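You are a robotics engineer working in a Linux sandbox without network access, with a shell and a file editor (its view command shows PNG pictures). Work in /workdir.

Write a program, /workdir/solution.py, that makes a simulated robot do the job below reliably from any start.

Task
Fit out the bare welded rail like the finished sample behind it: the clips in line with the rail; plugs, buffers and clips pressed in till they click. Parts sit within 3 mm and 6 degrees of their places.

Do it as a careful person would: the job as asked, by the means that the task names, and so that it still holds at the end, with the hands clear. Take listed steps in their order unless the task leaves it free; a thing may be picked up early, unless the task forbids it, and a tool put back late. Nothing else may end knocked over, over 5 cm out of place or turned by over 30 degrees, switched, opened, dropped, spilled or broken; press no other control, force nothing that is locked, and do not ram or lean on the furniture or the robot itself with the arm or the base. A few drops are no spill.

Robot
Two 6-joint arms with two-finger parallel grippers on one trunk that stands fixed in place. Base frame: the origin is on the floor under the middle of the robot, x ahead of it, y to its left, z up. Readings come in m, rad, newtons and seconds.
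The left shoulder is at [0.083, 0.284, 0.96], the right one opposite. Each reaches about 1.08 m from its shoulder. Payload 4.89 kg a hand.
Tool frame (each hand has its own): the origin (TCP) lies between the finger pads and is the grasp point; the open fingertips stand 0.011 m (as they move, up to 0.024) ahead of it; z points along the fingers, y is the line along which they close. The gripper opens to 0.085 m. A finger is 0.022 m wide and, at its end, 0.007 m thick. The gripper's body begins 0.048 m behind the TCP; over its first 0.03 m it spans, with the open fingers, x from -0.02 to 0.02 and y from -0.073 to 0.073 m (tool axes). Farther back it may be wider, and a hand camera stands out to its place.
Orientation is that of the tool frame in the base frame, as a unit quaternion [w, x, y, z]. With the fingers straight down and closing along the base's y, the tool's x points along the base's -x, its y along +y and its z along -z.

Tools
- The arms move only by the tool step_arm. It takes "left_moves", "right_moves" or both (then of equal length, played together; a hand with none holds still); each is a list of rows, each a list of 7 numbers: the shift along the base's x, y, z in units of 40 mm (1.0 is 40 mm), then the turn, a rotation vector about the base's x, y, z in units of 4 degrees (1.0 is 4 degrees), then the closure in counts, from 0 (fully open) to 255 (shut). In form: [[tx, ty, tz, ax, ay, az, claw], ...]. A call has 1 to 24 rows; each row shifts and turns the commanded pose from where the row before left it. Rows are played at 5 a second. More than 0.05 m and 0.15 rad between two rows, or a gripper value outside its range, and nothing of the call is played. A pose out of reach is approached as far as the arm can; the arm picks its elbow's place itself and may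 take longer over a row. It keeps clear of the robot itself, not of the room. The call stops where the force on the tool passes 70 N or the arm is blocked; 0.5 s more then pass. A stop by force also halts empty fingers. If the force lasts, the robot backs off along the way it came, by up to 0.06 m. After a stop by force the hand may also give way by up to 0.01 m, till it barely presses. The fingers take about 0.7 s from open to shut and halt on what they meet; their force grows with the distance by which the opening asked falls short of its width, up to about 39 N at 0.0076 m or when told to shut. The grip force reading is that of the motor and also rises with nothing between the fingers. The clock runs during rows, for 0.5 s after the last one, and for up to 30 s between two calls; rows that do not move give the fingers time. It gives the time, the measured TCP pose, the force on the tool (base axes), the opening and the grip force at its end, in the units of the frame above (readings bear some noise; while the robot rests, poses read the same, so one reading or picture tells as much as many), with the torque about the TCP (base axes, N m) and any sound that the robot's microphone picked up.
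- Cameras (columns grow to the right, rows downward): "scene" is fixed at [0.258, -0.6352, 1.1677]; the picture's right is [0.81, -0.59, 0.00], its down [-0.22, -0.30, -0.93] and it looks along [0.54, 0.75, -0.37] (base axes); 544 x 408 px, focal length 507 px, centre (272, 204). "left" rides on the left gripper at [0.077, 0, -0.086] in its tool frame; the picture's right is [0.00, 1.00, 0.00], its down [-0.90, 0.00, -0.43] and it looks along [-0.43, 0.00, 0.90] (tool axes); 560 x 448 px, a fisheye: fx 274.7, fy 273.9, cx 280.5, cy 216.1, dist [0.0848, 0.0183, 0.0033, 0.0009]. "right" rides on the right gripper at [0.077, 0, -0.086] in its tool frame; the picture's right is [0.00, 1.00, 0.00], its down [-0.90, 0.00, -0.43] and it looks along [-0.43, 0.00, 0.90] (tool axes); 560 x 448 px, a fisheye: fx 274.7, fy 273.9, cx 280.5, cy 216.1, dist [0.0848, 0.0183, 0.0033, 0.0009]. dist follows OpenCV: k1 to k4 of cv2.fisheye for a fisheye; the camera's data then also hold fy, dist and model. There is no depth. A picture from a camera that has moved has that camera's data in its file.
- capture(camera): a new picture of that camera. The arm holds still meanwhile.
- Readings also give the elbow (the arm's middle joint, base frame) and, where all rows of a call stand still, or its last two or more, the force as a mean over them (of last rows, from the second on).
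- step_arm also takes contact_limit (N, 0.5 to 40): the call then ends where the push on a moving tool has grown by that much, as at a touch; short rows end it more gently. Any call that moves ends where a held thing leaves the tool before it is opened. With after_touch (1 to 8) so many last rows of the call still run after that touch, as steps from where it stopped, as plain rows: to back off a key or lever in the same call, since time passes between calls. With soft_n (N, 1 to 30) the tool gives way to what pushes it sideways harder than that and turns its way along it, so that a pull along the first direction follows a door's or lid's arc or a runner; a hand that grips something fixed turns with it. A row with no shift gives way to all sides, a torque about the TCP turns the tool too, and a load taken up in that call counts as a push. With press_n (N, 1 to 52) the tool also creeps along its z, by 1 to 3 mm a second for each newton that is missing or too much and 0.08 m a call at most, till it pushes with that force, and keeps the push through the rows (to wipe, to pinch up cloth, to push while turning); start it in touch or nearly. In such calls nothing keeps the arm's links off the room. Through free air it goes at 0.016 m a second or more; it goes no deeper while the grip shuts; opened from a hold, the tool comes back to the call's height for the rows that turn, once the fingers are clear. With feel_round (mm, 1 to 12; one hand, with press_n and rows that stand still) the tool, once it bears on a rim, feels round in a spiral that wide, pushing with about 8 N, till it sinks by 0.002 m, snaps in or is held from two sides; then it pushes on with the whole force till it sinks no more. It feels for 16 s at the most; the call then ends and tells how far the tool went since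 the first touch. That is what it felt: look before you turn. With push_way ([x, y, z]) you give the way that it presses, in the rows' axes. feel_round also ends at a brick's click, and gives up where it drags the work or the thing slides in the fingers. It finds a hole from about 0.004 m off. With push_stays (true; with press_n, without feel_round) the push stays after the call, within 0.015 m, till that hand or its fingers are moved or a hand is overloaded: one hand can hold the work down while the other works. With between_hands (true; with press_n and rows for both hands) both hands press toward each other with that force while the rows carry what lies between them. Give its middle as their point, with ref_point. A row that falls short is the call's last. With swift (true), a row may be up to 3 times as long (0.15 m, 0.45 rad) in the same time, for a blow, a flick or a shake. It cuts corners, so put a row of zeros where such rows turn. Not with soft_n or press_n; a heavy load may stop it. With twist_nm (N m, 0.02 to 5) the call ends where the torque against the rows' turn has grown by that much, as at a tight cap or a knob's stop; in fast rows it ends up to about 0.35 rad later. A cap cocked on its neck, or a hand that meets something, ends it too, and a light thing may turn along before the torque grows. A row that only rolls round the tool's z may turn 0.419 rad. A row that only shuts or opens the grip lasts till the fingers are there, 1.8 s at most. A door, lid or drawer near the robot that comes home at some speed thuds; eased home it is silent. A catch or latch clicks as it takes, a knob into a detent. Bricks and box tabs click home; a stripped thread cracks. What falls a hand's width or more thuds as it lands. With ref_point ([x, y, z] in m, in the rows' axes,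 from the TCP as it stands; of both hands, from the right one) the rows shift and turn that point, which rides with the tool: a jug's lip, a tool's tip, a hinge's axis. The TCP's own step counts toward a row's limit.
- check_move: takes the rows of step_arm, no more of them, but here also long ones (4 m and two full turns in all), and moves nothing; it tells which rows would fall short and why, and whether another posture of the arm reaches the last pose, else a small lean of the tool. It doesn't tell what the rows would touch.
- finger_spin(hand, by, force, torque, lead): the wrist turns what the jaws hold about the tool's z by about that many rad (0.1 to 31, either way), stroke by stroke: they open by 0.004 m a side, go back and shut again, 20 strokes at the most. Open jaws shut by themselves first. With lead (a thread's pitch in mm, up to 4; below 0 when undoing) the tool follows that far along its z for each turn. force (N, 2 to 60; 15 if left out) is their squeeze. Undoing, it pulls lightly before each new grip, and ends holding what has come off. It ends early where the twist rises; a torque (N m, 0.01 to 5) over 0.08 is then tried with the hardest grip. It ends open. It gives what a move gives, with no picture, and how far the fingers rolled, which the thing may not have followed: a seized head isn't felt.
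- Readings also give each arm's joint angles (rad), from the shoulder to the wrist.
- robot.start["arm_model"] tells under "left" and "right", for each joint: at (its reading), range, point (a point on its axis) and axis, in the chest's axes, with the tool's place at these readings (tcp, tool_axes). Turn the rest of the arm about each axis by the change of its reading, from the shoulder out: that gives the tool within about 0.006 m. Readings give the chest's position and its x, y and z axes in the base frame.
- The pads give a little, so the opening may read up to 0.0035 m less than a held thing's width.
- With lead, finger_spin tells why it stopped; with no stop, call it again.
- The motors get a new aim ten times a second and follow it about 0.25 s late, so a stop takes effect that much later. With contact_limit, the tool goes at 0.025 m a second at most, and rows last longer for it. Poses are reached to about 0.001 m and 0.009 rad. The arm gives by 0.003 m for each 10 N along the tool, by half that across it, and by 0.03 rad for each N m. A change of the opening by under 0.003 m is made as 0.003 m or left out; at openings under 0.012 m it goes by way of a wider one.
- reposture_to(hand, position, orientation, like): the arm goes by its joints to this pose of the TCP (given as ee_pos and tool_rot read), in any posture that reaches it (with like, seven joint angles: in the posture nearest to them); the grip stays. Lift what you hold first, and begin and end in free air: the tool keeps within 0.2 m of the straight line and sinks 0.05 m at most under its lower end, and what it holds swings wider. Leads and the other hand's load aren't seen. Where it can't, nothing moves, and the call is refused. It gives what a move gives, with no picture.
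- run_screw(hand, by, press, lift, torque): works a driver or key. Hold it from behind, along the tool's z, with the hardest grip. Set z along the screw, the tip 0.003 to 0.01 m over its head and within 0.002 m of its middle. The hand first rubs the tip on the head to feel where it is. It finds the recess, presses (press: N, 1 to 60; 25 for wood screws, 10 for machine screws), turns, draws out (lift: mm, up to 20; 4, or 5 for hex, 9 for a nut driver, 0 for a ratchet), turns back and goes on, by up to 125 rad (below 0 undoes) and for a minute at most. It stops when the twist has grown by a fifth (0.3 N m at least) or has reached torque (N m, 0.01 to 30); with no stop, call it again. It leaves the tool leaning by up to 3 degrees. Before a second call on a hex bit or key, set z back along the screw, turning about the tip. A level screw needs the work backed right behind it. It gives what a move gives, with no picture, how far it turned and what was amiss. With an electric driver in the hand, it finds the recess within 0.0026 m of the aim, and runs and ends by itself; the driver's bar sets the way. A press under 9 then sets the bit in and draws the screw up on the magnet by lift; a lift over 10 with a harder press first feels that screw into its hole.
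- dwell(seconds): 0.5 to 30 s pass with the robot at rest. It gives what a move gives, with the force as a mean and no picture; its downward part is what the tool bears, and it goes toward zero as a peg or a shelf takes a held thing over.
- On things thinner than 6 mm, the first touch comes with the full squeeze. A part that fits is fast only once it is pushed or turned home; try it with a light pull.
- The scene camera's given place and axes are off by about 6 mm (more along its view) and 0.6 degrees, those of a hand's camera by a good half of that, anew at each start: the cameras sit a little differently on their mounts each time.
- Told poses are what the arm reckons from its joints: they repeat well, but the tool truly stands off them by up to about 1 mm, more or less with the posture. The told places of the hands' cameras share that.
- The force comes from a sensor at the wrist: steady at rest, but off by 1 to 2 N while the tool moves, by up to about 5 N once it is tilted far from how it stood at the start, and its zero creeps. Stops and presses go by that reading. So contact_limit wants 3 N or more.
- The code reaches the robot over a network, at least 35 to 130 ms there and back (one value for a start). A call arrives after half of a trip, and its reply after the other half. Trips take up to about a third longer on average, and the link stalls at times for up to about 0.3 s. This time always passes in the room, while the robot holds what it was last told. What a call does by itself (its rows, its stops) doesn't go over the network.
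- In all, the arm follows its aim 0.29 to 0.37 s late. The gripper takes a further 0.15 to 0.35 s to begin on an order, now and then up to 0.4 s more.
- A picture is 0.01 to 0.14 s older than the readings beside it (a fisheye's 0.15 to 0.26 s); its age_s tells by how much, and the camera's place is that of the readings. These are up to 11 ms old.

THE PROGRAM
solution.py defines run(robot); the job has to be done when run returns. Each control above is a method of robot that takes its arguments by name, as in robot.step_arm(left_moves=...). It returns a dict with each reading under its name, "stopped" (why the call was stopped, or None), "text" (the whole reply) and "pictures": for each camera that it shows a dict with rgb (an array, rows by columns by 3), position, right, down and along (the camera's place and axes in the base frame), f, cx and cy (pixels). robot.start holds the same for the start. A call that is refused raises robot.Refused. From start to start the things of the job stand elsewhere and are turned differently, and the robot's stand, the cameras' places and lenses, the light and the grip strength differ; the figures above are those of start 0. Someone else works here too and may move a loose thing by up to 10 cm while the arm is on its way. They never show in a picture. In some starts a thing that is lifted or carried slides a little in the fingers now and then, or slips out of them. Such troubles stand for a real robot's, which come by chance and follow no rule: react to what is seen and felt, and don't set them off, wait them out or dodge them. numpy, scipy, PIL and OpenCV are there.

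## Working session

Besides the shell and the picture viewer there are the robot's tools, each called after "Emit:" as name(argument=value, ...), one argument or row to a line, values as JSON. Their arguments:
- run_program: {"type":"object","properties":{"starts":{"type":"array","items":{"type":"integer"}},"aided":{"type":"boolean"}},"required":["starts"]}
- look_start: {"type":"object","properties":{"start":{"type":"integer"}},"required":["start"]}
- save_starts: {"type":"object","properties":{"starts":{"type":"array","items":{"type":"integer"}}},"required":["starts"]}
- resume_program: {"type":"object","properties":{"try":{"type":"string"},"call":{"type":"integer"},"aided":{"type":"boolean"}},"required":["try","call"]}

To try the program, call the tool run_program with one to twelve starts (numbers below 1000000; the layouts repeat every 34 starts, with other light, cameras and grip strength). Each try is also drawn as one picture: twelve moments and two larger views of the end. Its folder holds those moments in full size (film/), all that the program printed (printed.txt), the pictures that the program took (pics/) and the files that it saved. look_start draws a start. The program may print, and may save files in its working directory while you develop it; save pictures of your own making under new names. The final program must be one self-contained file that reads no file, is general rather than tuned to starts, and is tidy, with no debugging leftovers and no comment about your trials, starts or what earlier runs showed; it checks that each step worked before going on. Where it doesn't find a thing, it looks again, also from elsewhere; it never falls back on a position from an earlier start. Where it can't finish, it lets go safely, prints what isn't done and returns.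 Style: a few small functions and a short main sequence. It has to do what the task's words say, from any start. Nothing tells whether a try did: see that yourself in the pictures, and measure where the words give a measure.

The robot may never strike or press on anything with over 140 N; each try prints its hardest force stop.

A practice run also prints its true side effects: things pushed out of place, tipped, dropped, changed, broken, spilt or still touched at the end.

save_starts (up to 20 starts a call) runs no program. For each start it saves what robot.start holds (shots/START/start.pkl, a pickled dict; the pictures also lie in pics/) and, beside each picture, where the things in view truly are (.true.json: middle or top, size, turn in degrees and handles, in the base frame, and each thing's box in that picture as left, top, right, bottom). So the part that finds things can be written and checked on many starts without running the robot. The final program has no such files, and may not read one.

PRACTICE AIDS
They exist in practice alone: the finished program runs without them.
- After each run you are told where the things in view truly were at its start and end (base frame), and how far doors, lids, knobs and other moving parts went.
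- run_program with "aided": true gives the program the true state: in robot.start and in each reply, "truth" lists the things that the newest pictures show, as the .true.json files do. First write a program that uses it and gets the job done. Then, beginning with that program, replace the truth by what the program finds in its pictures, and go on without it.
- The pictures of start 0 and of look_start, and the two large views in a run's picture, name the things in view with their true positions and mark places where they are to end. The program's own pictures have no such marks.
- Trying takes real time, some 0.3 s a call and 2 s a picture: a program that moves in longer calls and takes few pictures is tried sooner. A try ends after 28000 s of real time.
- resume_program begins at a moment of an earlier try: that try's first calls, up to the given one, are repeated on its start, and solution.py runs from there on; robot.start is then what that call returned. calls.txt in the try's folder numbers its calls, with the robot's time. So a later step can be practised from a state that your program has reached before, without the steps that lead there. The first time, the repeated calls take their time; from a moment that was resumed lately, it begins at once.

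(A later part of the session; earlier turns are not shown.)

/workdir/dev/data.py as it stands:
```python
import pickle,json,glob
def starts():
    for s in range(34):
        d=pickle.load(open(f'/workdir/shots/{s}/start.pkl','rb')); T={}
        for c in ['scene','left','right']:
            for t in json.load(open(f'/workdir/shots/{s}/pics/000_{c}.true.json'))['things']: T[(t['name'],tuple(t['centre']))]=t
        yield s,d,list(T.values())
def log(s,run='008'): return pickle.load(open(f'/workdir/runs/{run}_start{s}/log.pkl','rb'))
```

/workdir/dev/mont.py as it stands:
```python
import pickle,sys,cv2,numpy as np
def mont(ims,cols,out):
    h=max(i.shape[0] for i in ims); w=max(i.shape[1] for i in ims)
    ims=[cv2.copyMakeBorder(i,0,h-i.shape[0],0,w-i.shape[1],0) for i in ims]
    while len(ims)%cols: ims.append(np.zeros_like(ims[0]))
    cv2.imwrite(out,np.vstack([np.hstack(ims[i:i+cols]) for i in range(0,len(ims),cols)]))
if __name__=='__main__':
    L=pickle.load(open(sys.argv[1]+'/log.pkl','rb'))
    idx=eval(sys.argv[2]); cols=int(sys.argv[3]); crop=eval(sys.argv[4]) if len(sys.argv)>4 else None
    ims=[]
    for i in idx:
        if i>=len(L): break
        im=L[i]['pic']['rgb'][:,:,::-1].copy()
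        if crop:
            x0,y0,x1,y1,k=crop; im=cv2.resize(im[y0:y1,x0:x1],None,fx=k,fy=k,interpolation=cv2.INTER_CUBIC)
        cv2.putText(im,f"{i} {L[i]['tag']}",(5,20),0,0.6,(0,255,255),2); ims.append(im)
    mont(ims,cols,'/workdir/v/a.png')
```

View /workdir/v/a.png

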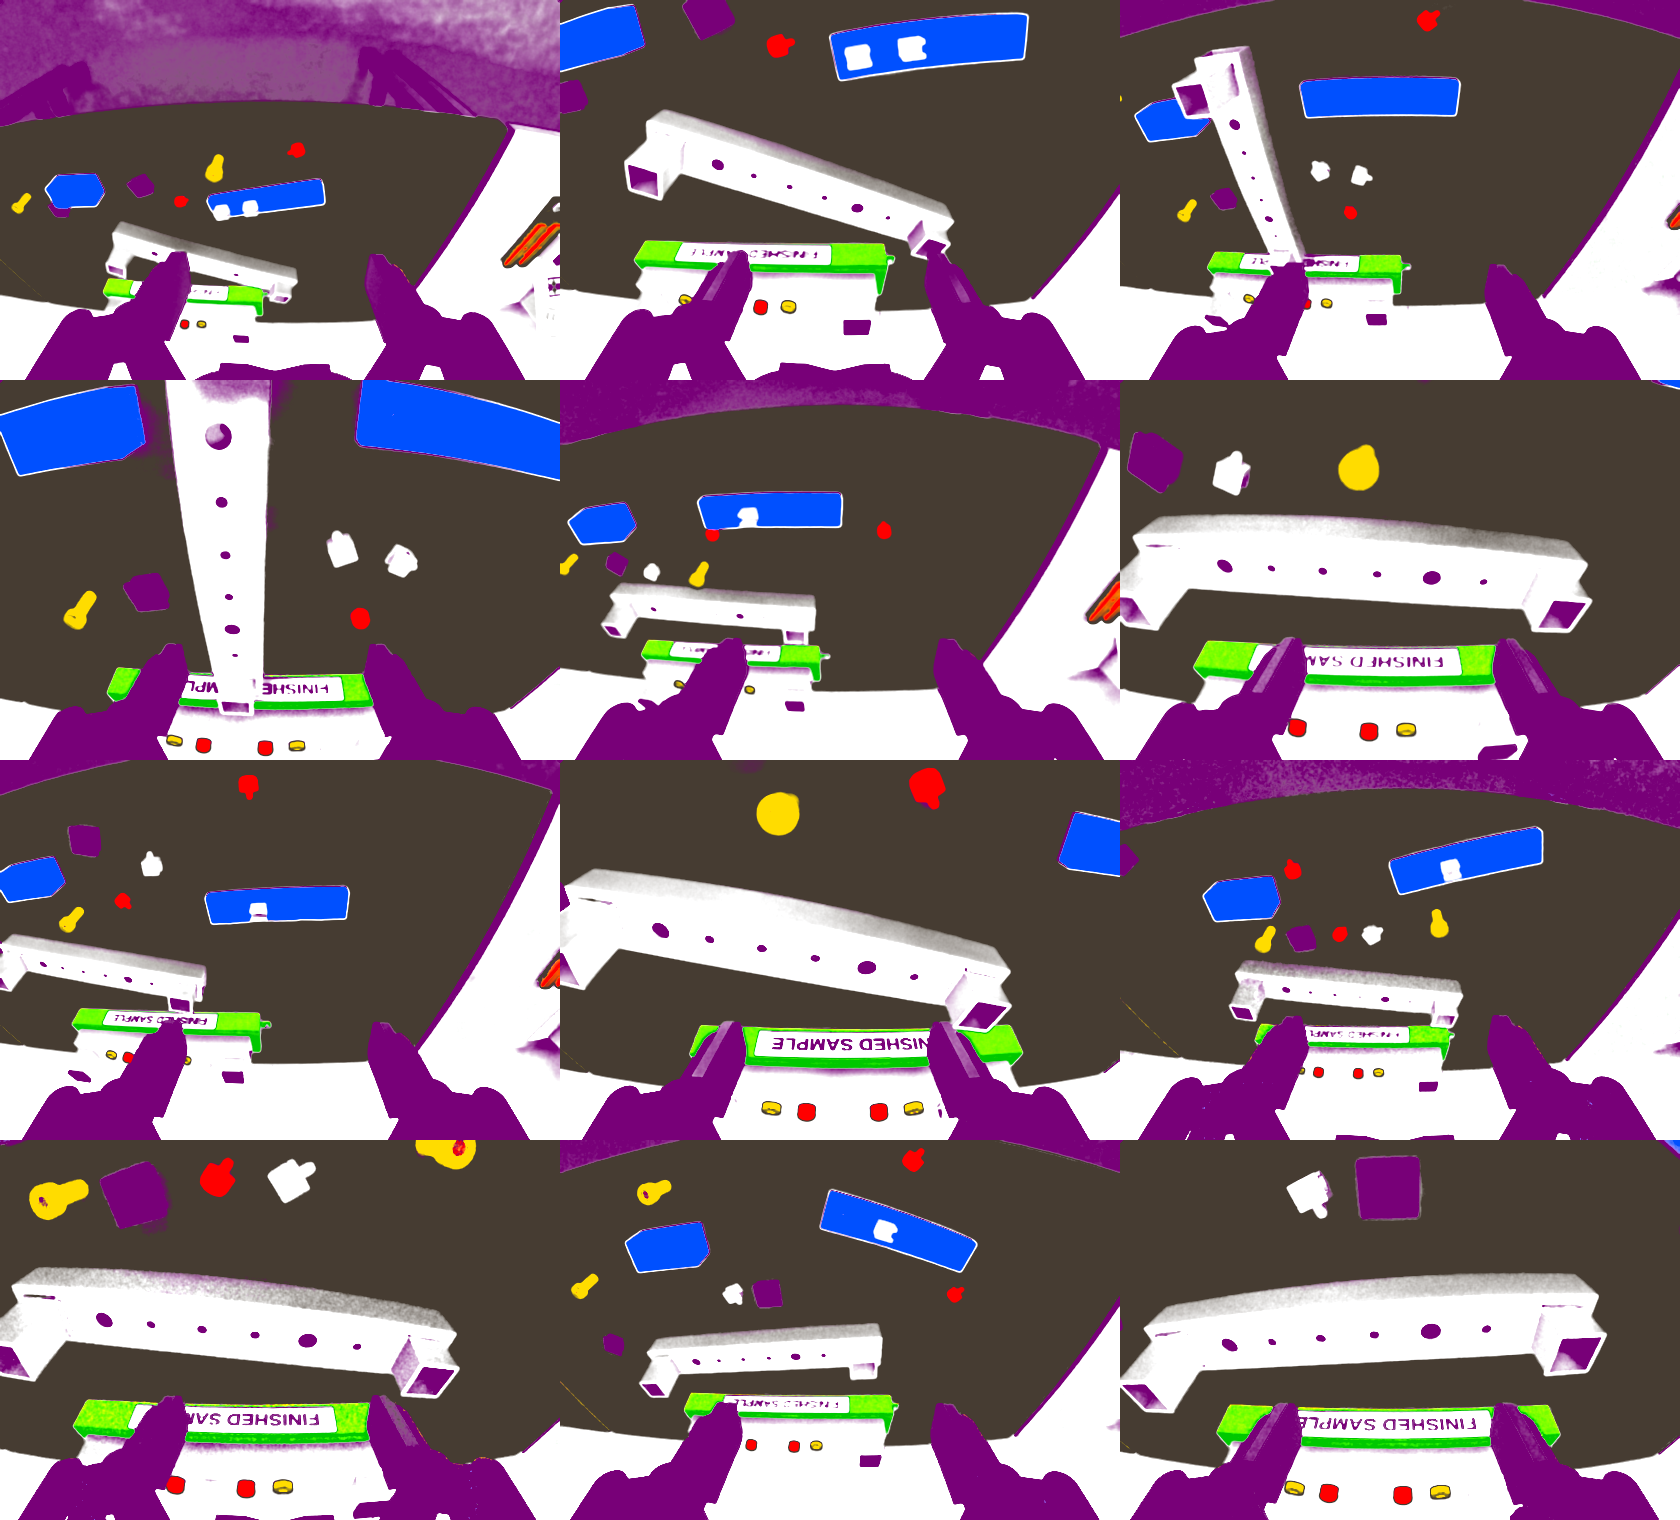

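```bash
mkdir -p /workdir/src; cd /workdir/src; cat > a_geometry.py <<'E'
"""Fit out the bare rail like the sample: plugs, clips, buffers and bushes.

The hand cameras find the things by fitting their shapes to colour masks. A planner chooses hand,
grip and lean from reach and clearance, and sets a part down in between where one grip won't do.
Each part is lowered into its hole by touch and pressed until its click is heard.
"""
from dataclasses import dataclass, field
from itertools import product

import cv2
import numpy as np
from scipy.optimize import least_squares
from scipy.spatial.transform import Rotation

MM, DEG = 0.001, np.pi / 180
X, Y, UP = np.eye(3)
TABLE = 0.74
WORK_AREA = np.array([[0.50, -0.60], [1.40, 0.60]])


# ---------------------------------------------------------------- geometry

def unit(v):
    return v / np.linalg.norm(v, axis=-1, keepdims=True)


def ramp(value, low, high):
    return np.clip((value - low) / (high - low), 0, 1)


def heading(angle):
    return np.array([np.cos(angle), np.sin(angle), 0.0])


def bearing(v):
    return np.arctan2(v[1], v[0])


def frame(place=(0, 0, 0), axes=np.eye(3)):
    pose = np.eye(4)
    pose[:3, :3], pose[:3, 3] = axes, place
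    return pose


def turn(rotvec):
    return frame(axes=cv2.Rodrigues(np.array(rotvec, float))[0])


def apply(pose, points):
    return points @ pose[:3, :3].T + pose[:3, 3]


def spun(pose, rotvec):
    """The pose turned where it stands, about the base's axes."""
    return frame(pose[:3, 3], (turn(rotvec) @ pose)[:3, :3])


def gap(a, b):
    """Shift and turn from one pose to another."""
    return b[:3, 3] - a[:3, 3], Rotation.from_matrix(b[:3, :3] @ a[:3, :3].T).as_rotvec()


def apart(a, b):
    return np.linalg.norm(a[:2, 3] - b[:2, 3])


def box(xs, ys, zs):
    return np.array(list(product(xs, ys, zs)), float) * MM


def lathe(*rings, sides=16):
    """Convex body of revolution through (radius, height) rings, in mm."""
    angles = np.arange(sides) * 2 * np.pi / sides
    return np.array([r * heading(a) + z * UP for r, z in rings for a in angles]) * MM


def slab(*rings):
    """Convex body of square section through (half width, height) rings, in mm."""
    return np.vstack([box((-r, r), (-r, r), (z,)) for r, z in rings])


# ---------------------------------------------------------------- the things of the job

@dataclass(eq=False)
class Kind:
    """Shape as convex solids. A part's origin is where it meets the rail, its stem points down."""
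    name: str
    colour: str
    solids: list
    rests: tuple = ((0, 0),)      # stable poses, as turns about its x and y in degrees
    symmetry: int = 2             # equal poses in a turn about its z; 0 if round
    grip: float = 0.0             # height at which the pads take it

    def __post_init__(self):
        self.points = np.vstack(self.solids)
        self.low, self.high = self.points.min(0), self.points.max(0)
        self.middle = (self.low + self.high) / 2
        self.radius = np.linalg.norm(self.points - self.middle, axis=1).max()


STEM = lathe((2.4, -11), (3.9, -6.5), (3.7, 3))
PLUG = Kind('plug', 'dark', [slab((20, 0), (20, 7), (18.5, 8.5)), slab((15.5, -14), (16.8, -11), (16.8, 3))],
            ((0, 0), (102, 0), (180, 0)), 4, 6 * MM)
BUSH = Kind('bush', 'gold', [lathe((12.3, 0), (12.3, 9.5)), lathe((7.3, -36.5), (7.3, 3))],
            ((0, 0), (82, 0), (180, 0)), 0, 6.5 * MM)
BUFFER = Kind('buffer', 'red', [lathe((11, 0), (10.6, 11), (8.5, 15), (5, 16)), STEM],
              ((0, 0), (90, 0), (180, 0)), 0, 11.5 * MM)
CLIP = Kind('clip', 'white', [box((-11, 11), (-9, 9), (0, 4)), box((-11, 11), (-9, -5), (0, 20)),
                              box((-11, 11), (5, 9), (0, 20)), STEM + MM * UP],
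            ((0, 0), (90, 0), (0, 90), (180, 0)), 2, 13.5 * MM)
RAIL = Kind('rail', 'white', [box((-200, 200), (-30, 30), (-40, 0)), box((-190, -150), (-20, 20), (-9, 30)),
                              box((150, 190), (-20, 20), (-9, 60))], symmetry=1)
CLIP_BLOCK = Kind('clip block', 'blue', [box((-97, 97), (-22, 22), (-18, 0))])
BUSH_BLOCK = Kind('bush block', 'blue', [box((-47, 47), (-22, 22), (-42, 0))])
STAND = Kind('stand', 'green', [box((-220, 220), (-45, 45), (-60, 0))])
SAMPLE = box((-215, 215), (-35, 35), (0, 115))
PARTS = (PLUG, CLIP, BUFFER, BUSH)
HOLES = np.array([-110, -66, -22, 22, 66, 110]) * MM
BORES = np.array([7.5, 15.2, 7.5, 7.5, 7.5, 15.2]) * MM
MOUTHS = (np.array([-170, 0, 30]) * MM, np.array([170, 0, 60]) * MM)


@dataclass(eq=False)
class Thing:
    kind: Kind
    pose: np.ndarray
    seen_from: float = np.inf
    fitted: bool = False
    failures: int = 0

    def solids(self):
        extra = [SAMPLE] if self.kind is STAND else []
        return [apply(self.pose, solid) for solid in self.kind.solids + extra]

    def middle(self):
        return apply(self.pose, self.kind.middle)


def resting(kind, pose, ground):
    """The pose shifted up or down till the thing lies on the ground."""
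    return frame((ground - apply(pose, kind.points)[:, 2].min()) * UP) @ pose


def fingertip(opening):
    """How far the fingertips stand ahead of the TCP: they swing forward as they shut."""
    return np.sqrt(0.0575 ** 2 - (opening / 2 - 0.0057) ** 2) - 0.033


def fingers(opening):
    """Pad and linkage of each finger in the tool frame, as convex clouds of points."""
    pad = [(11, 0, 0), (11, 8, 0), (11, 0, -9), (11, 9, -9), (11, 0, -18), (11, 14, -18),
           (11, 0, -28), (11, 15, -28), (11, 0, -38), (11, 16, -38)]
    link = [(20, 0, -39), (20, 16, -39), (15, 33, -45), (21, 5, -52)]
    root = np.array([0, opening / 2, fingertip(opening)])
    pad, link = (np.vstack([box((-x, 0, x), (y,), (z,)) for x, y, z in rows]) + root for rows in (pad, link))
    link = np.vstack([link, box((-17, 0, 17), (52,), (-46,)), box((-21, 0, 21), (10, 35, 68), (-62, -82))])
    return [solid * [1, side, 1] for solid in (pad, link) for side in (-1, 1)]
E
cat > b_vision.py <<'E'


# ---------------------------------------------------------------- pictures

CAMERA_PLACE = np.array([0.077, 0, -0.086])


def colour_masks(rgb):
    """Soft masks of the colours, taken relative to the wood of the table in the same picture."""
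    red, green, blue = cv2.split(np.log(cv2.GaussianBlur(rgb, (0, 0), 0.7) + 8))
    tones = np.dstack([red - green, blue - green, green])
    wood = (abs(tones[..., 0] - 0.22) < 0.15) & (abs(tones[..., 1] + 0.36) < 0.2) & (green > 4.2)
    a, b, light = cv2.split(tones - np.median(tones[wood], 0))
    masks = dict(red=ramp(a, 0.25, 0.55), blue=ramp(b, 0.42, 0.62) * ramp(-a, 0.1, 0.25))
    masks['green'] = ramp(-a, 0.35, 0.6) * (1 - masks['blue'])
    masks['gold'] = ramp(-b, 0.12, 0.36) * (1 - masks['red']) * (1 - masks['green'])
    plain = np.clip(1 - sum(masks.values()), 0, 1)
    grey = cv2.morphologyEx(plain * ramp(b - a, 0.1, 0.3), cv2.MORPH_OPEN, np.ones((3, 3)))
    masks['dark'] = np.maximum(plain * ramp(-light, 0.95, 1.35), grey * ramp(-light, 0.3, 0.6))
    masks['white'] = grey
    masks['wood'] = np.clip(plain - np.maximum(grey, masks['dark']), 0, 1)
    return masks


def matte(rgb, mask):
    """The mask with its edge put halfway between the colours on either side of it."""
    inner, outer = (cv2.erode(side.astype(np.float32), np.ones((3, 3))) for side in (mask > 0.5, mask < 0.3))
    near = [cv2.GaussianBlur(side, (0, 0), 1.5) for side in (inner, outer)]
    front, back = (cv2.GaussianBlur(rgb * side[..., None], (0, 0), 1.5) / (share[..., None] + 1e-6)
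                   for side, share in zip((inner, outer), near))
    contrast = ((front - back) ** 2).sum(2)
    edge = (np.minimum(*near) > 0.02) & (contrast > 400)
    return np.where(edge, np.clip(((rgb - back) * (front - back)).sum(2) / (contrast + 1), 0, 1), mask)


class View:
    """A hand camera's picture, placed by the tool's pose and the camera's correction on its mount."""

    def __init__(self, picture, tool, opening, mount):
        self.rgb = picture['rgb'].astype(np.float32)
        axes = Rotation.from_matrix(np.column_stack([picture[k] for k in ('right', 'down', 'along')]))
        self.tool, self.told = tool, frame(apply(tool, CAMERA_PLACE), axes.as_matrix())
        self.pose = self.told @ mount
        self.place = self.pose[:3, 3]
        self.focal = np.array([picture['f'], picture['fy']])
        self.centre = np.array([picture['cx'], picture['cy']])
        self.angles = np.linspace(0, np.pi, 2000)
        self.radii = self.angles * np.polyval([*picture['dist'][::-1], 1], self.angles ** 2)
        self.masks, self.mattes = colour_masks(self.rgb), {}
        self.clear = 1 - self.outline([apply(tool, solid) for solid in fingers(opening)], 2)
        self.clear[int(0.8 * len(self.clear)):] = 0

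    def project(self, points):
        x, y, z = np.moveaxis((points - self.place) @ self.pose[:3, :3], -1, 0)
        side = np.hypot(x, y) + 1e-12
        scale = np.interp(np.arctan2(side, z), self.angles, self.radii) / side
        return np.stack([x * scale, y * scale], -1) * self.focal + self.centre

    def ray(self, pixels):
        flat = (pixels - self.centre) / self.focal
        radius = np.linalg.norm(flat, axis=-1, keepdims=True) + 1e-12
        angle = np.interp(radius, self.radii, self.angles)
        return np.concatenate([flat * np.sin(angle) / radius, np.cos(angle)], -1) @ self.pose[:3, :3].T

    def on_level(self, pixels, height):
        ray = self.ray(pixels)
        return self.place + ray * (height - self.place[2]) / np.minimum(ray[..., 2:], -1e-3)

    def sample(self, image, points):
        """The image's values where a grid of points shows; zero outside the picture."""
        return cv2.remap(image, self.project(points).astype(np.float32), None, cv2.INTER_LINEAR)

    def mask(self, colour):
        if colour not in self.mattes:
            self.mattes[colour] = matte(self.rgb, self.masks[colour])
        return self.mattes[colour]

    def outline(self, solids, margin):
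        """Where convex solids show in the picture, widened by some pixels."""
        image = np.zeros(self.rgb.shape[:2], np.float32)
        for solid in solids:
            pieces = np.linspace(solid.mean(0), solid, 2)[1:]
            if np.ptp(solid, axis=0).max() > 0.15:
                cuts = np.linspace(solid[:4], solid[4:], 9)
                pieces = np.concatenate([cuts[:-1], cuts[1:]], 1)
            for piece in pieces:
                if (unit(piece - self.place) @ self.pose[:3, 2]).min() > -0.2:
                    cv2.fillConvexPoly(image, cv2.convexHull(self.project(piece).round().astype(np.int32)), 1)
        return cv2.dilate(image, np.ones((2 * margin + 1,) * 2))


class Patch:
    """A small undistorted cut-out of a view, in which outlines are compared with a mask."""

    def __init__(self, view, mask, weight, centre, radius, size=56):
        along = unit(centre - view.place)
        right = unit(np.cross(view.pose[:3, 1], along))
        self.axes, self.place = np.column_stack([right, np.cross(along, right), along]), view.place
        self.step = 2 * radius / np.linalg.norm(centre - view.place) / size
        self.cells = np.indices((size, size))[::-1].reshape(2, -1).T - (size - 1) / 2
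        points = (self.place + self.ray(self.cells)).reshape(size, size, 3)
        pixels = self.step * view.focal[0]
        self.mask = view.sample(cv2.GaussianBlur(mask, (0, 0), 0.3 * pixels + 0.1), points)
        self.weight = view.sample(weight, points)
        self.soft = 1.2 + 2 / pixels

    def ray(self, cells):
        return np.append(cells * self.step, np.ones_like(cells[..., :1]), -1) @ self.axes.T

    def project(self, points):
        seen = (points - self.place) @ self.axes
        return seen[..., :2] / np.maximum(seen[..., 2:], 0.01) / self.step

    def cover(self, solids):
        """Soft silhouette of convex solids."""
        outside = np.inf
        for solid in solids:
            flat = self.project(solid)
            corners = flat[cv2.convexHull(flat.astype(np.float32), returnPoints=False)[:, 0]]
            normals = unit((np.roll(corners, -1, 0) - corners)[:, ::-1] * [1, -1])
            reach = normals @ self.cells.T - (normals * corners).sum(1)[:, None]
            outside = np.minimum(outside, reach.max(0))
        return np.clip(0.5 - outside / self.soft, 0, 1).reshape(self.mask.shape)

    def misfit(self, solids):
        return ((self.cover(solids) - self.mask) * self.weight).ravel()


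def solve(residual, count):
    """Least squares from zero over unknowns that are scaled to their likely error."""
    return least_squares(lambda x: residual(x - 9), np.full(count, 9.0), method='lm', x_scale=1.0,
                         diff_step=1e-3, xtol=2e-4, ftol=1e-4, max_nfev=25 * count).x - 9


def calibrate(views, opening):
    """The camera's correction on its mount, from where the open pads show in its pictures."""
    inner, tip = opening / 2 / MM, fingertip(opening) / MM
    pad = box((-11, 11), (inner, inner + 9), (tip - 30, tip))
    rim = box((-14, 14), (inner - 3, inner + 2), (tip - 22, tip + 3))
    views = [(view, view.mask('dark')) for view in views]

    def mount(x):
        return frame(x[:3] * 3.5 * MM) @ turn(x[3:] * 0.35 * DEG)

    def seen(view, solid, x):
        return [apply(view.pose @ np.linalg.inv(view.told @ mount(x)) @ view.tool, solid)]

    found = np.zeros(6)
    for _ in range(3):
        patches = []
        for (view, mask), side in product(views, (-1, 1)):
            zone = seen(view, rim * [1, side, 1], found)
            patch = Patch(view, mask, np.ones_like(mask), zone[0].mean(0), 0.025, 72)
            patch.weight = patch.cover(zone)
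            patches.append((view, patch, pad * [1, side, 1]))
        found = found + solve(lambda x: np.concatenate(
            [patch.misfit(seen(view, solid, found + x)) for view, patch, solid in patches] + [0.5 * (found + x)]), 6)
    return mount(found)
E
cd ../dev; cat > lib.py <<'E'
import sys,glob,pickle,time,json
for f in sorted(glob.glob('/workdir/src/[a-y]_*.py')): exec(compile(open(f).read(),f,'exec'))
import data
from mont import mont
np.set_printoptions(suppress=True,precision=2,linewidth=170)
def toolof(r,h):
    q=r[h+'_tool_rot']; return frame(r[h+'_ee_pos'],Rotation.from_quat([*q[1:],q[0]]).as_matrix())
def viewof(l,mount=np.eye(4)):
    h=l['cam']; return View(l['pic'],toolof(l['read'],h),l['read'][h+'_grip_width'],mount)
def startview(s,h,mount=np.eye(4)):
    d=pickle.load(open(f'/workdir/shots/{s}/start.pkl','rb')); return View(d['pictures'][h],toolof(d,h),d[h+'_grip_width'],mount)
def mvec(m): return np.r_[m[:3,3]*1000,Rotation.from_matrix(m[:3,:3]).as_rotvec()*1000]
E
cat > t1.py <<'E'
from lib import *
print({tuple(d['chest position']) for s,d,T in data.starts()})
ims=[]
for s,run in [(5,'005'),(30,'008'),(17,'008'),(29,'008')]:
    L=[l for l in data.log(s,run) if l['cam']=='left' and l['read']['left_grip_width']>.08]
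    for l in L[:6]:
        v=viewof(l); t=time.time(); m=calibrate([v],.085)
        tcp=np.linalg.inv(v.told@m)@v.tool
        print(s,mvec(m),'tip in cam',apply(tcp,np.array([0,0,.022]))*1000,round(time.time()-t,2))
    v=viewof(L[0],m); im=(v.rgb[...,::-1]*(0.6+0.4*v.clear[...,None])+40*(1-v.clear[...,None])).astype(np.uint8); ims.append(im)
mont(ims,2,'../v/a.png')
E
python3 t1.py
```

```text
{(0.0002, 0.0, 0.9601), (0.0001, 0.0001, 0.96), (0.0, -0.0001, 0.96), (0.0001, -0.0, 0.9601), (0.0, -0.0, 0.9599), (-0.0001, -0.0, 0.9598), (0.0001, 0.0001, 0.9599), (0.0, -0.0001, 0.9599), (0.0001, -0.0001, 0.9602), (0.0003, -0.0001, 0.9601), (-0.0001, -0.0001, 0.9599), (0.0001, 0.0, 0.96), (0.0001, -0.0001, 0.9601), (-0.0001, 0.0002, 0.9599), (-0.0001, 0.0001, 0.9601), (0.0, 0.0001, 0.96), (0.0001, -0.0, 0.9599), (-0.0001, 0.0, 0.9601), (0.0001, -0.0001, 0.96), (-0.0001, 0.0001, 0.96), (0.0001, 0.0001, 0.9602), (-0.0002, -0.0, 0.96), (-0.0002, -0.0001, 0.9601), (0.0001, -0.0001, 0.9599), (-0.0, -0.0, 0.96)}
5 [ 2.02  4.39 -3.8   1.7  -0.7   0.12] tip in cam [ -1.75  18.83 134.4 ] 1.39
5 [ 4.29 -2.22 13.53  5.35  3.96 42.53] tip in cam [ -3.82  25.96 116.96] 3.11
5 [ 2.19  4.34 -3.31  1.93 -1.82  3.57] tip in cam [ -1.91  18.78 133.93] 0.63
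5 [ 1.93  4.42 -3.82  2.65  1.77  2.42] tip in cam [ -2.09  18.9  134.4 ] 0.63
5 [ 2.01  4.79 -4.52  3.25  0.99  2.23] tip in cam [ -2.03  18.83 135.05] 0.63
5 [ 1.76  4.72 -4.61  2.6   1.4   2.62] tip in cam [ -2.06  18.72 135.18] 0.63
30 [ 2.29  1.86 -1.19  3.06  0.56  5.67] tip in cam [ -1.83  21.24 131.81] 0.68
30 [ 2.07  1.88 -1.67  3.66  0.05  2.8 ] tip in cam [ -1.75  21.44 132.25] 0.66
30 [ 1.95  1.9  -1.61  5.29  0.8   1.48] tip in cam [ -1.96  21.64 132.15] 0.94
30 [ 2.09  2.14 -1.1   4.08  0.84  6.63] tip in cam [ -2.03  21.24 131.67] 0.75
30 [ 1.91  2.33 -0.63  4.29  3.09  5.92] tip in cam [ -1.88  21.37 131.14] 0.63
30 [ 1.77  2.02 -1.14  3.49  4.42  4.02] tip in cam [ -2.02  21.37 131.7 ] 0.58
17 [ 1.5   2.45 -5.7   2.13 -0.05 -3.16] tip in cam [ -1.58  20.97 136.26] 0.94
17 [  4.08   3.75  -7.55  -0.65 -12.4   15.08] tip in cam [ -2.14  19.19 138.24] 0.89
17 [ 1.72  2.7  -6.76  4.   -2.21 -4.97] tip in cam [ -1.65  20.86 137.3 ] 0.84
17 [ 1.82  2.53 -6.97  2.99 -0.66 -2.04] tip in cam [ -1.81  20.99 137.52] 0.65
17 [  1.19   4.91 -11.14   0.72 -19.35 -55.97] tip in cam [  0.59  18.31 141.74] 1.07
17 [ 1.43  3.35 -1.29  3.9   8.3   6.26] tip in cam [ -2.57  20.22 131.81] 1.1
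29 [ 1.29 -0.09 -0.15  4.29  2.85 -5.96] tip in cam [ -1.84  23.58 130.68] 0.61
29 [ 1.82 -0.62 -0.11  5.54  2.49  2.61] tip in cam [ -2.11  24.14 130.63] 0.5
29 [ 1.29 -0.91  0.04  2.27  5.45  2.81] tip in cam [ -1.97  24.17 130.53] 0.39
29 [ 1.76 -0.5   0.27  4.54  0.9   1.98] tip in cam [ -2.07  24.03 130.26] 0.42
29 [ 1.56 -0.6   0.14  3.49  2.93  2.02] tip in cam [ -2.    24.21 130.38] 0.46
29 [ 1.92 -0.39  0.18  4.01  1.45  0.93] tip in cam [ -2.06  23.96 130.34] 0.45
```

View /workdir/v/a.png

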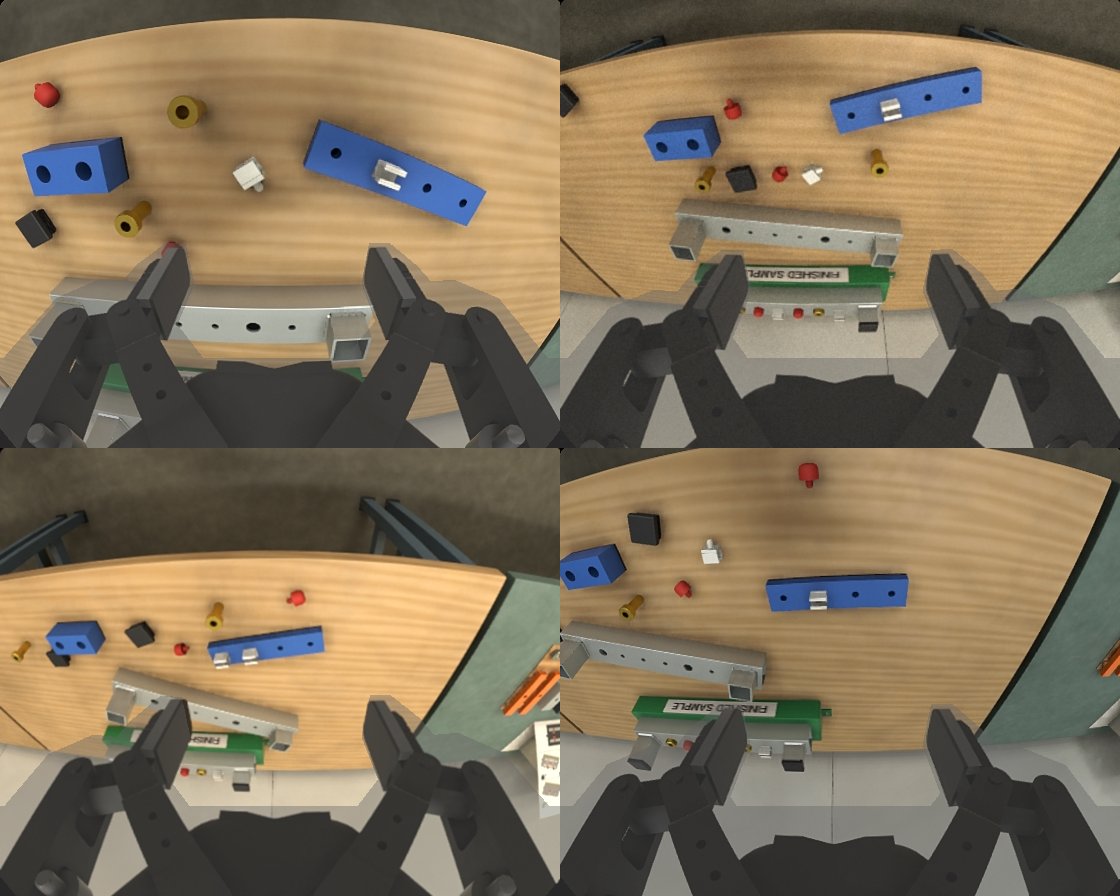

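```bash
cd /workdir/src; python3 - <<'E'
s=open('b_vision.py').read()
i=s.index('def calibrate')
s=s[:i]+'''def calibrate(view, opening):
    """The camera's correction on its mount, from where the open pads show in its picture."""
    inner, tip = opening / 2 / MM, fingertip(opening) / MM
    pads = [box((-11, 11), (side * inner, side * (inner + 9)), (tip - 30, tip)) for side in (-1, 1)]
    rims = [box((-14, 14), (side * (inner - 3), side * (inner + 2)), (tip - 22, tip + 3)) for side in (-1, 1)]

    def mount(x):
        return frame(x[:3] * 3.5 * MM) @ turn(x[3:] * 0.35 * DEG)

    def seen(solids, x):
        pose = view.pose @ np.linalg.inv(view.told @ mount(x)) @ view.tool
        return [[apply(pose, solid)] for solid in solids]

    def residual(x):
        return np.concatenate([p.misfit(pad) for p, pad in zip(patches, seen(pads, found + x))] + [0.7 * (found + x)])

    found = np.zeros(6)
    for _ in range(3):
        patches = []
        for rim in seen(rims, found):
            patches.append(Patch(view, view.mask('dark'), view.clear, rim[0].mean(0), 0.025, 72))
            patches[-1].weight = patches[-1].cover(rim)
        found = found + solve(residual, 6)
    return mount(found)
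'''
open('b_vision.py','w').write(s)
E
cd ../dev; cat >> lib.py <<'E'
def calib(L,h):
    L=[l for l in L if l['cam']==h and l['read'][h+'_grip_width']>.08]
    l=dict(L[0]); l['pic']=dict(l['pic'],rgb=np.max([k['pic']['rgb'] for k in L],0)); return calibrate(viewof(l),.085)
E
cat > t1.py <<'E'
from lib import *
for s,run in [(5,'005'),(30,'008'),(17,'008'),(29,'008'),(8,'008')]:
    L=[l for l in data.log(s,run) if l['cam']=='left' and l['read']['left_grip_width']>.08]
    for i in (0,3,6):
        v=viewof(L[0]); m=calib(L[i:i+3],'left')
        tcp=np.linalg.inv(v.told@m)@v.tool
        print(s,mvec(m),'tip in cam',apply(tcp,np.array([0,0,.022]))*1000)
A=[]
for s in range(0,34,2):
    A.append([mvec(calibrate(startview(s,h),.085)) for h in('left','right')]); print(s,*A[-1])
print(np.median(A,0))
E
python3 t1.py
```

```text
5 [ 2.23  4.3  -3.73  0.81 -1.62  1.97] tip in cam [ -1.79  18.81 134.34]
5 [ 1.99  4.39 -4.48  0.68  1.47  3.57] tip in cam [ -1.95  18.7  135.1 ]
5 [ 1.93  4.46 -4.24  0.22  2.01  2.39] tip in cam [ -1.98  18.57 134.86]
30 [ 2.11  1.66 -1.1   1.77  1.94  4.26] tip in cam [ -1.86  21.27 131.75]
30 [ 1.83  1.8  -0.71  1.47  0.97  3.49] tip in cam [ -1.47  21.09 131.36]
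30 [ 1.92  2.08 -0.89  1.44  1.42  2.35] tip in cam [ -1.64  20.81 131.54]
17 [ 1.62  2.42 -6.61  0.78 -0.97 -5.32] tip in cam [ -1.62  20.82 137.2 ]
17 [ 1.67  2.46 -6.22  0.93 -1.23 -4.7 ] tip in cam [ -1.62  20.79 136.81]
17 [ 1.54  2.38 -6.35  0.79 -0.71 -4.23] tip in cam [ -1.56  20.86 136.94]
29 [ 1.83 -0.69  0.24  2.25  1.39  0.86] tip in cam [ -2.03  23.92 130.34]
29 [ 1.66 -0.7   0.35  2.29  1.19  1.12] tip in cam [ -1.83  23.93 130.24]
29 [ 1.71 -0.63  0.31  2.14  0.96 -0.31] tip in cam [ -1.88  23.84 130.28]
8 [ 2.44 -0.2   5.48  3.07  0.73  1.92] tip in cam [ -2.39  23.65 125.06]
8 [ 2.58 -0.17  5.8   2.57  0.88  2.89] tip in cam [ -2.52  23.56 124.75]
8 [ 2.49 -0.24  5.76  3.18  0.8   0.9 ] tip in cam [ -2.47  23.71 124.78]
0 [ 7.18 -6.15 22.48  5.12 -6.78 -0.55] [ 0.29  1.28  1.67  0.76 -3.65 -1.99]
2 [ 0.36 -2.27 -1.14  1.28  1.84  3.25] [-1.55  1.05 -1.56  3.82 -2.01 -1.29]
4 [1.62 0.63 5.13 2.54 2.55 1.99] [0.56 1.51 4.1  2.7  1.02 0.24]
6 [-4.47 -1.41 -1.26  2.09 -1.9   3.09] [ 3.06 -0.51  4.43  2.04  0.21 -2.22]
8 [ 3.09 -3.93 16.41  5.5   4.21 11.66] [-0.19  3.17  6.32  2.77 -0.96 -2.7 ]
10 [-0.62  1.04  4.68  3.28  3.07  8.06] [ 0.26 -2.1   1.75  2.77 -1.16  1.43]
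12 [ 1.31 -0.01  2.54  2.59  0.37  1.66] [-0.67 -1.59 -5.18  1.48 -5.37 -5.13]
14 [ 0.44 -7.59 64.1  10.84  0.44  0.85] [0.19 3.58 2.79 2.24 1.9  0.16]
16 [  2.12 -15.53  33.68   7.47  -2.55   4.83] [  0.13  -0.19   3.72   2.32  -6.67 -11.58]
18 [ 1.28 -0.87  5.    2.2   4.44  7.25] [-0.76  1.1   5.46  2.34  1.45  6.22]
20 [  2.46 -11.08  38.87  10.45   8.41  24.58] [ -1.15  -2.4   12.84   5.39  -4.75 -10.9 ]
22 [ 0.16 -9.33 22.57  5.75  2.44 11.54] [ -3.06  -1.26   2.77   1.53  -0.85 -27.41]
24 [ 0.4  -1.78 -0.81  2.14  2.71  9.71] [-0.45 -1.03  4.03  2.52 -6.93 -7.36]
26 [ 0.52 -1.61  0.8   2.86  1.38  2.3 ] [ 1.01 -0.26  1.96  1.86 -1.23  2.67]
28 [ 1.47 -2.38  2.69  3.16  0.61  0.03] [ 2.94 -1.82 -3.37  2.17  0.39 -2.45]
30 [ 2.1   1.61  1.56  0.66 -0.57  3.43] [ 0.57  0.46  5.67  2.97 -1.46 -2.82]
32 [-0.78 -1.17 -2.53  0.79  4.11  9.33] [-0.3  -2.93 69.86  4.56 -2.62  1.92]
[[ 1.28 -1.78  4.68  2.86  1.84  3.43]
 [ 0.13 -0.26  3.72  2.34 -1.23 -2.22]]
```

```bash
cd /workdir/dev; cat > t2.py <<'E'
from lib import *
ims=[]
for s,h in [(0,'left'),(8,'left'),(14,'left'),(20,'left'),(32,'right'),(22,'right')]:
    v=startview(s,h); a=v.rgb[235:345,110:450,::-1].astype(np.uint8); m=np.dstack([v.mask('dark')[235:345,110:450]*255]*3).astype(np.uint8)
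    ims+=[cv2.resize(a,None,fx=2,fy=2),cv2.resize(m,None,fx=2,fy=2)]
mont(ims,2,'../v/a.png')
E
python3 t2.py
```

```text
(no output)
```

View /workdir/v/a.png

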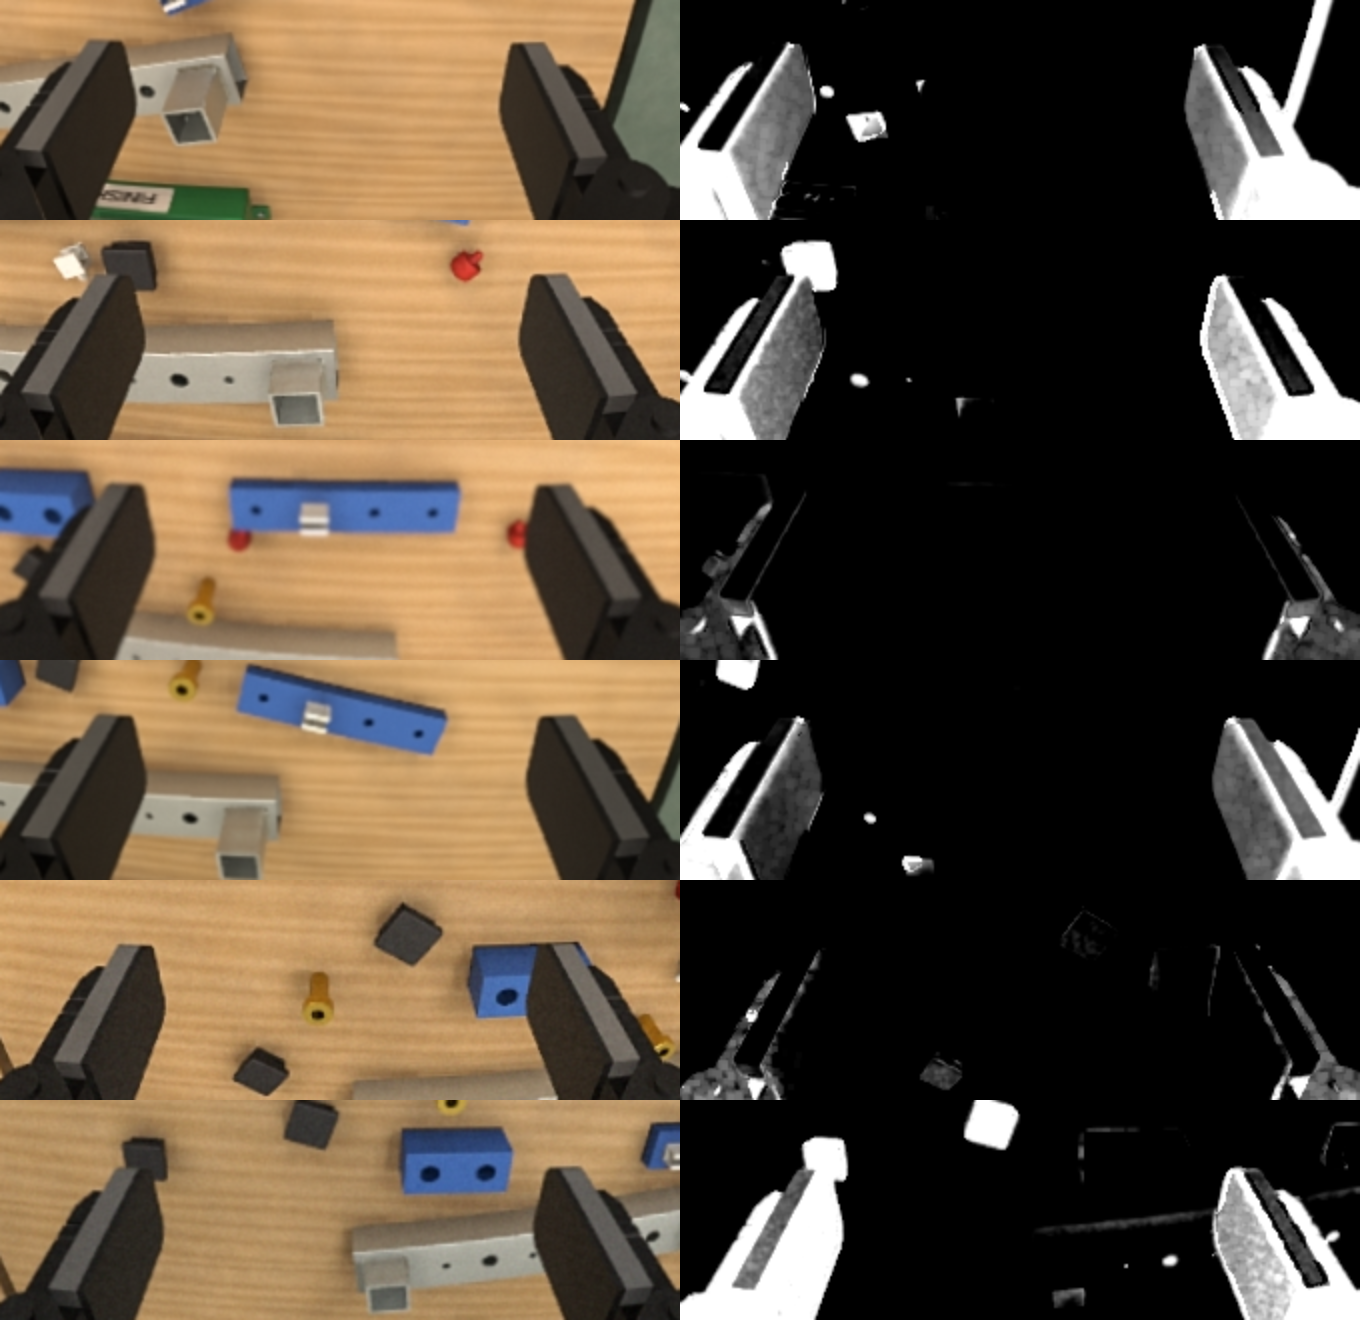

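```bash
cd /workdir/src; python3 - <<'E'
s=open('b_vision.py').read()
s=s.replace('''def colour_masks(rgb):
    """Soft masks of the colours, taken relative to the wood of the table in the same picture."""''','''def colour_masks(rgb, table):
    """Soft masks of the colours, taken relative to the wood in the pixels that show the table."""''')
s=s.replace('''    wood = (abs(tones[..., 0] - 0.22) < 0.15) & (abs(tones[..., 1] + 0.36) < 0.2) & (green > 4.2)
    a, b, light = cv2.split(tones - np.median(tones[wood], 0))
''','''    wood = (abs(tones[..., 0] - 0.22) < 0.17) & (abs(tones[..., 1] + 0.38) < 0.22) & (green > 4)
    wood = next((w for w in (wood & table, wood) if w.mean() > 0.01), green > 0)
    a, b, light = cv2.split(tones - np.median(tones[wood], 0))
''')
s=s.replace('''        self.masks, self.mattes = colour_masks(self.rgb), {}
        self.clear = 1 - self.outline([apply(tool, solid) for solid in fingers(opening)], 2)
        self.clear[int(0.8 * len(self.clear)):] = 0
''','''        self.clear = 1 - self.outline([apply(tool, solid) for solid in fingers(opening)], 2)
        self.clear[int(0.8 * len(self.clear)):] = 0
        floor = self.on_level(np.indices(self.clear.shape).T.swapaxes(0, 1)[..., ::-1], TABLE)
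        table = (abs(floor[..., 0] - 0.95) < 0.25) & (abs(floor[..., 1]) < 0.55) & (self.clear > 0)
        self.masks, self.mattes = colour_masks(self.rgb, table), {}
''')
s=s.replace("np.indices(self.clear.shape).T.swapaxes(0, 1)[..., ::-1]","np.dstack(np.indices(self.clear.shape)[::-1])")
open('b_vision.py','w').write(s)
E
cd ../dev; cat > t1.py <<'E'
from lib import *
A=[]
for s in range(0,34,2):
    A.append([mvec(calibrate(startview(s,h),.085)) for h in('left','right')]); print(s,*A[-1])
print(np.median(A,0))
E
python3 t1.py
```

```text
0 [ 6.    1.62  2.19  0.88  0.51 -3.21] [ 0.04  1.3   1.02  0.66 -1.4  -1.83]
2 [ 0.32 -2.16 -1.43  2.42  2.31  3.82] [-1.67  1.01 -1.71  4.03 -1.07 -1.56]
4 [1.7  0.66 5.03 2.5  1.99 2.04] [0.56 1.51 4.11 2.87 0.99 0.15]
6 [-4.49 -1.43 -1.39  1.97 -1.84  3.17] [ 3.06 -0.51  4.42  2.08  0.24 -2.07]
8 [  0.92   1.48   4.3    1.04   3.63 -18.22] [0.03 3.31 4.85 2.53 0.24 0.37]
10 [-0.57  1.    3.91  2.72  1.27  6.78] [ 0.24 -2.11  1.76  2.68 -1.1   1.27]
12 [ 1.33 -0.02  2.29  2.41 -0.13  0.96] [-0.67 -1.6  -5.43  1.42 -4.69 -4.38]
14 [ 0.46  1.78  4.4   1.49  1.33 -0.14] [-0.19  3.54  1.84  3.18  3.81 -1.15]
16 [ 1.45 -0.3   1.87  2.13  2.07  4.27] [ 0.58  0.04  0.92  1.28 -2.1  -0.78]
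18 [ 0.92 -1.    4.56  2.59  6.08  7.05] [-0.7   1.05  5.1   1.97  0.62  5.26]
20 [ 1.39 -0.03  7.96  3.55 -0.5  -0.76] [ 0.51  3.48 -1.6  -0.1  -3.35 13.4 ]
22 [-0.62 -1.5  -1.07  4.71 -3.77  0.13] [ -3.18  -1.28   2.72   1.42  -0.05 -27.64]
24 [-0.47 -2.36 -4.49  1.48  0.58  5.52] [-0.62 -0.84  2.12  2.35 -1.01 -1.39]
26 [ 0.56 -1.63  0.83  2.64  1.09  2.28] [ 0.98 -0.27  1.96  1.81 -1.04  2.46]
28 [ 1.47 -2.38  2.69  3.15  0.6   0.03] [ 3.   -1.94 -3.42  1.78 -0.1  -3.14]
30 [ 1.93  1.91 -0.2   1.93  2.93  6.81] [ 0.49  0.47  5.42  2.31 -0.01 -2.05]
32 [-1.12 -1.28 -3.54  0.67  3.92  7.59] [-0.63 -2.78  1.48  2.96 -0.98  3.  ]
[[ 0.92 -0.3   2.19  2.41  1.27  2.28]
 [ 0.04  0.04  1.84  2.08 -0.98 -1.15]]
```

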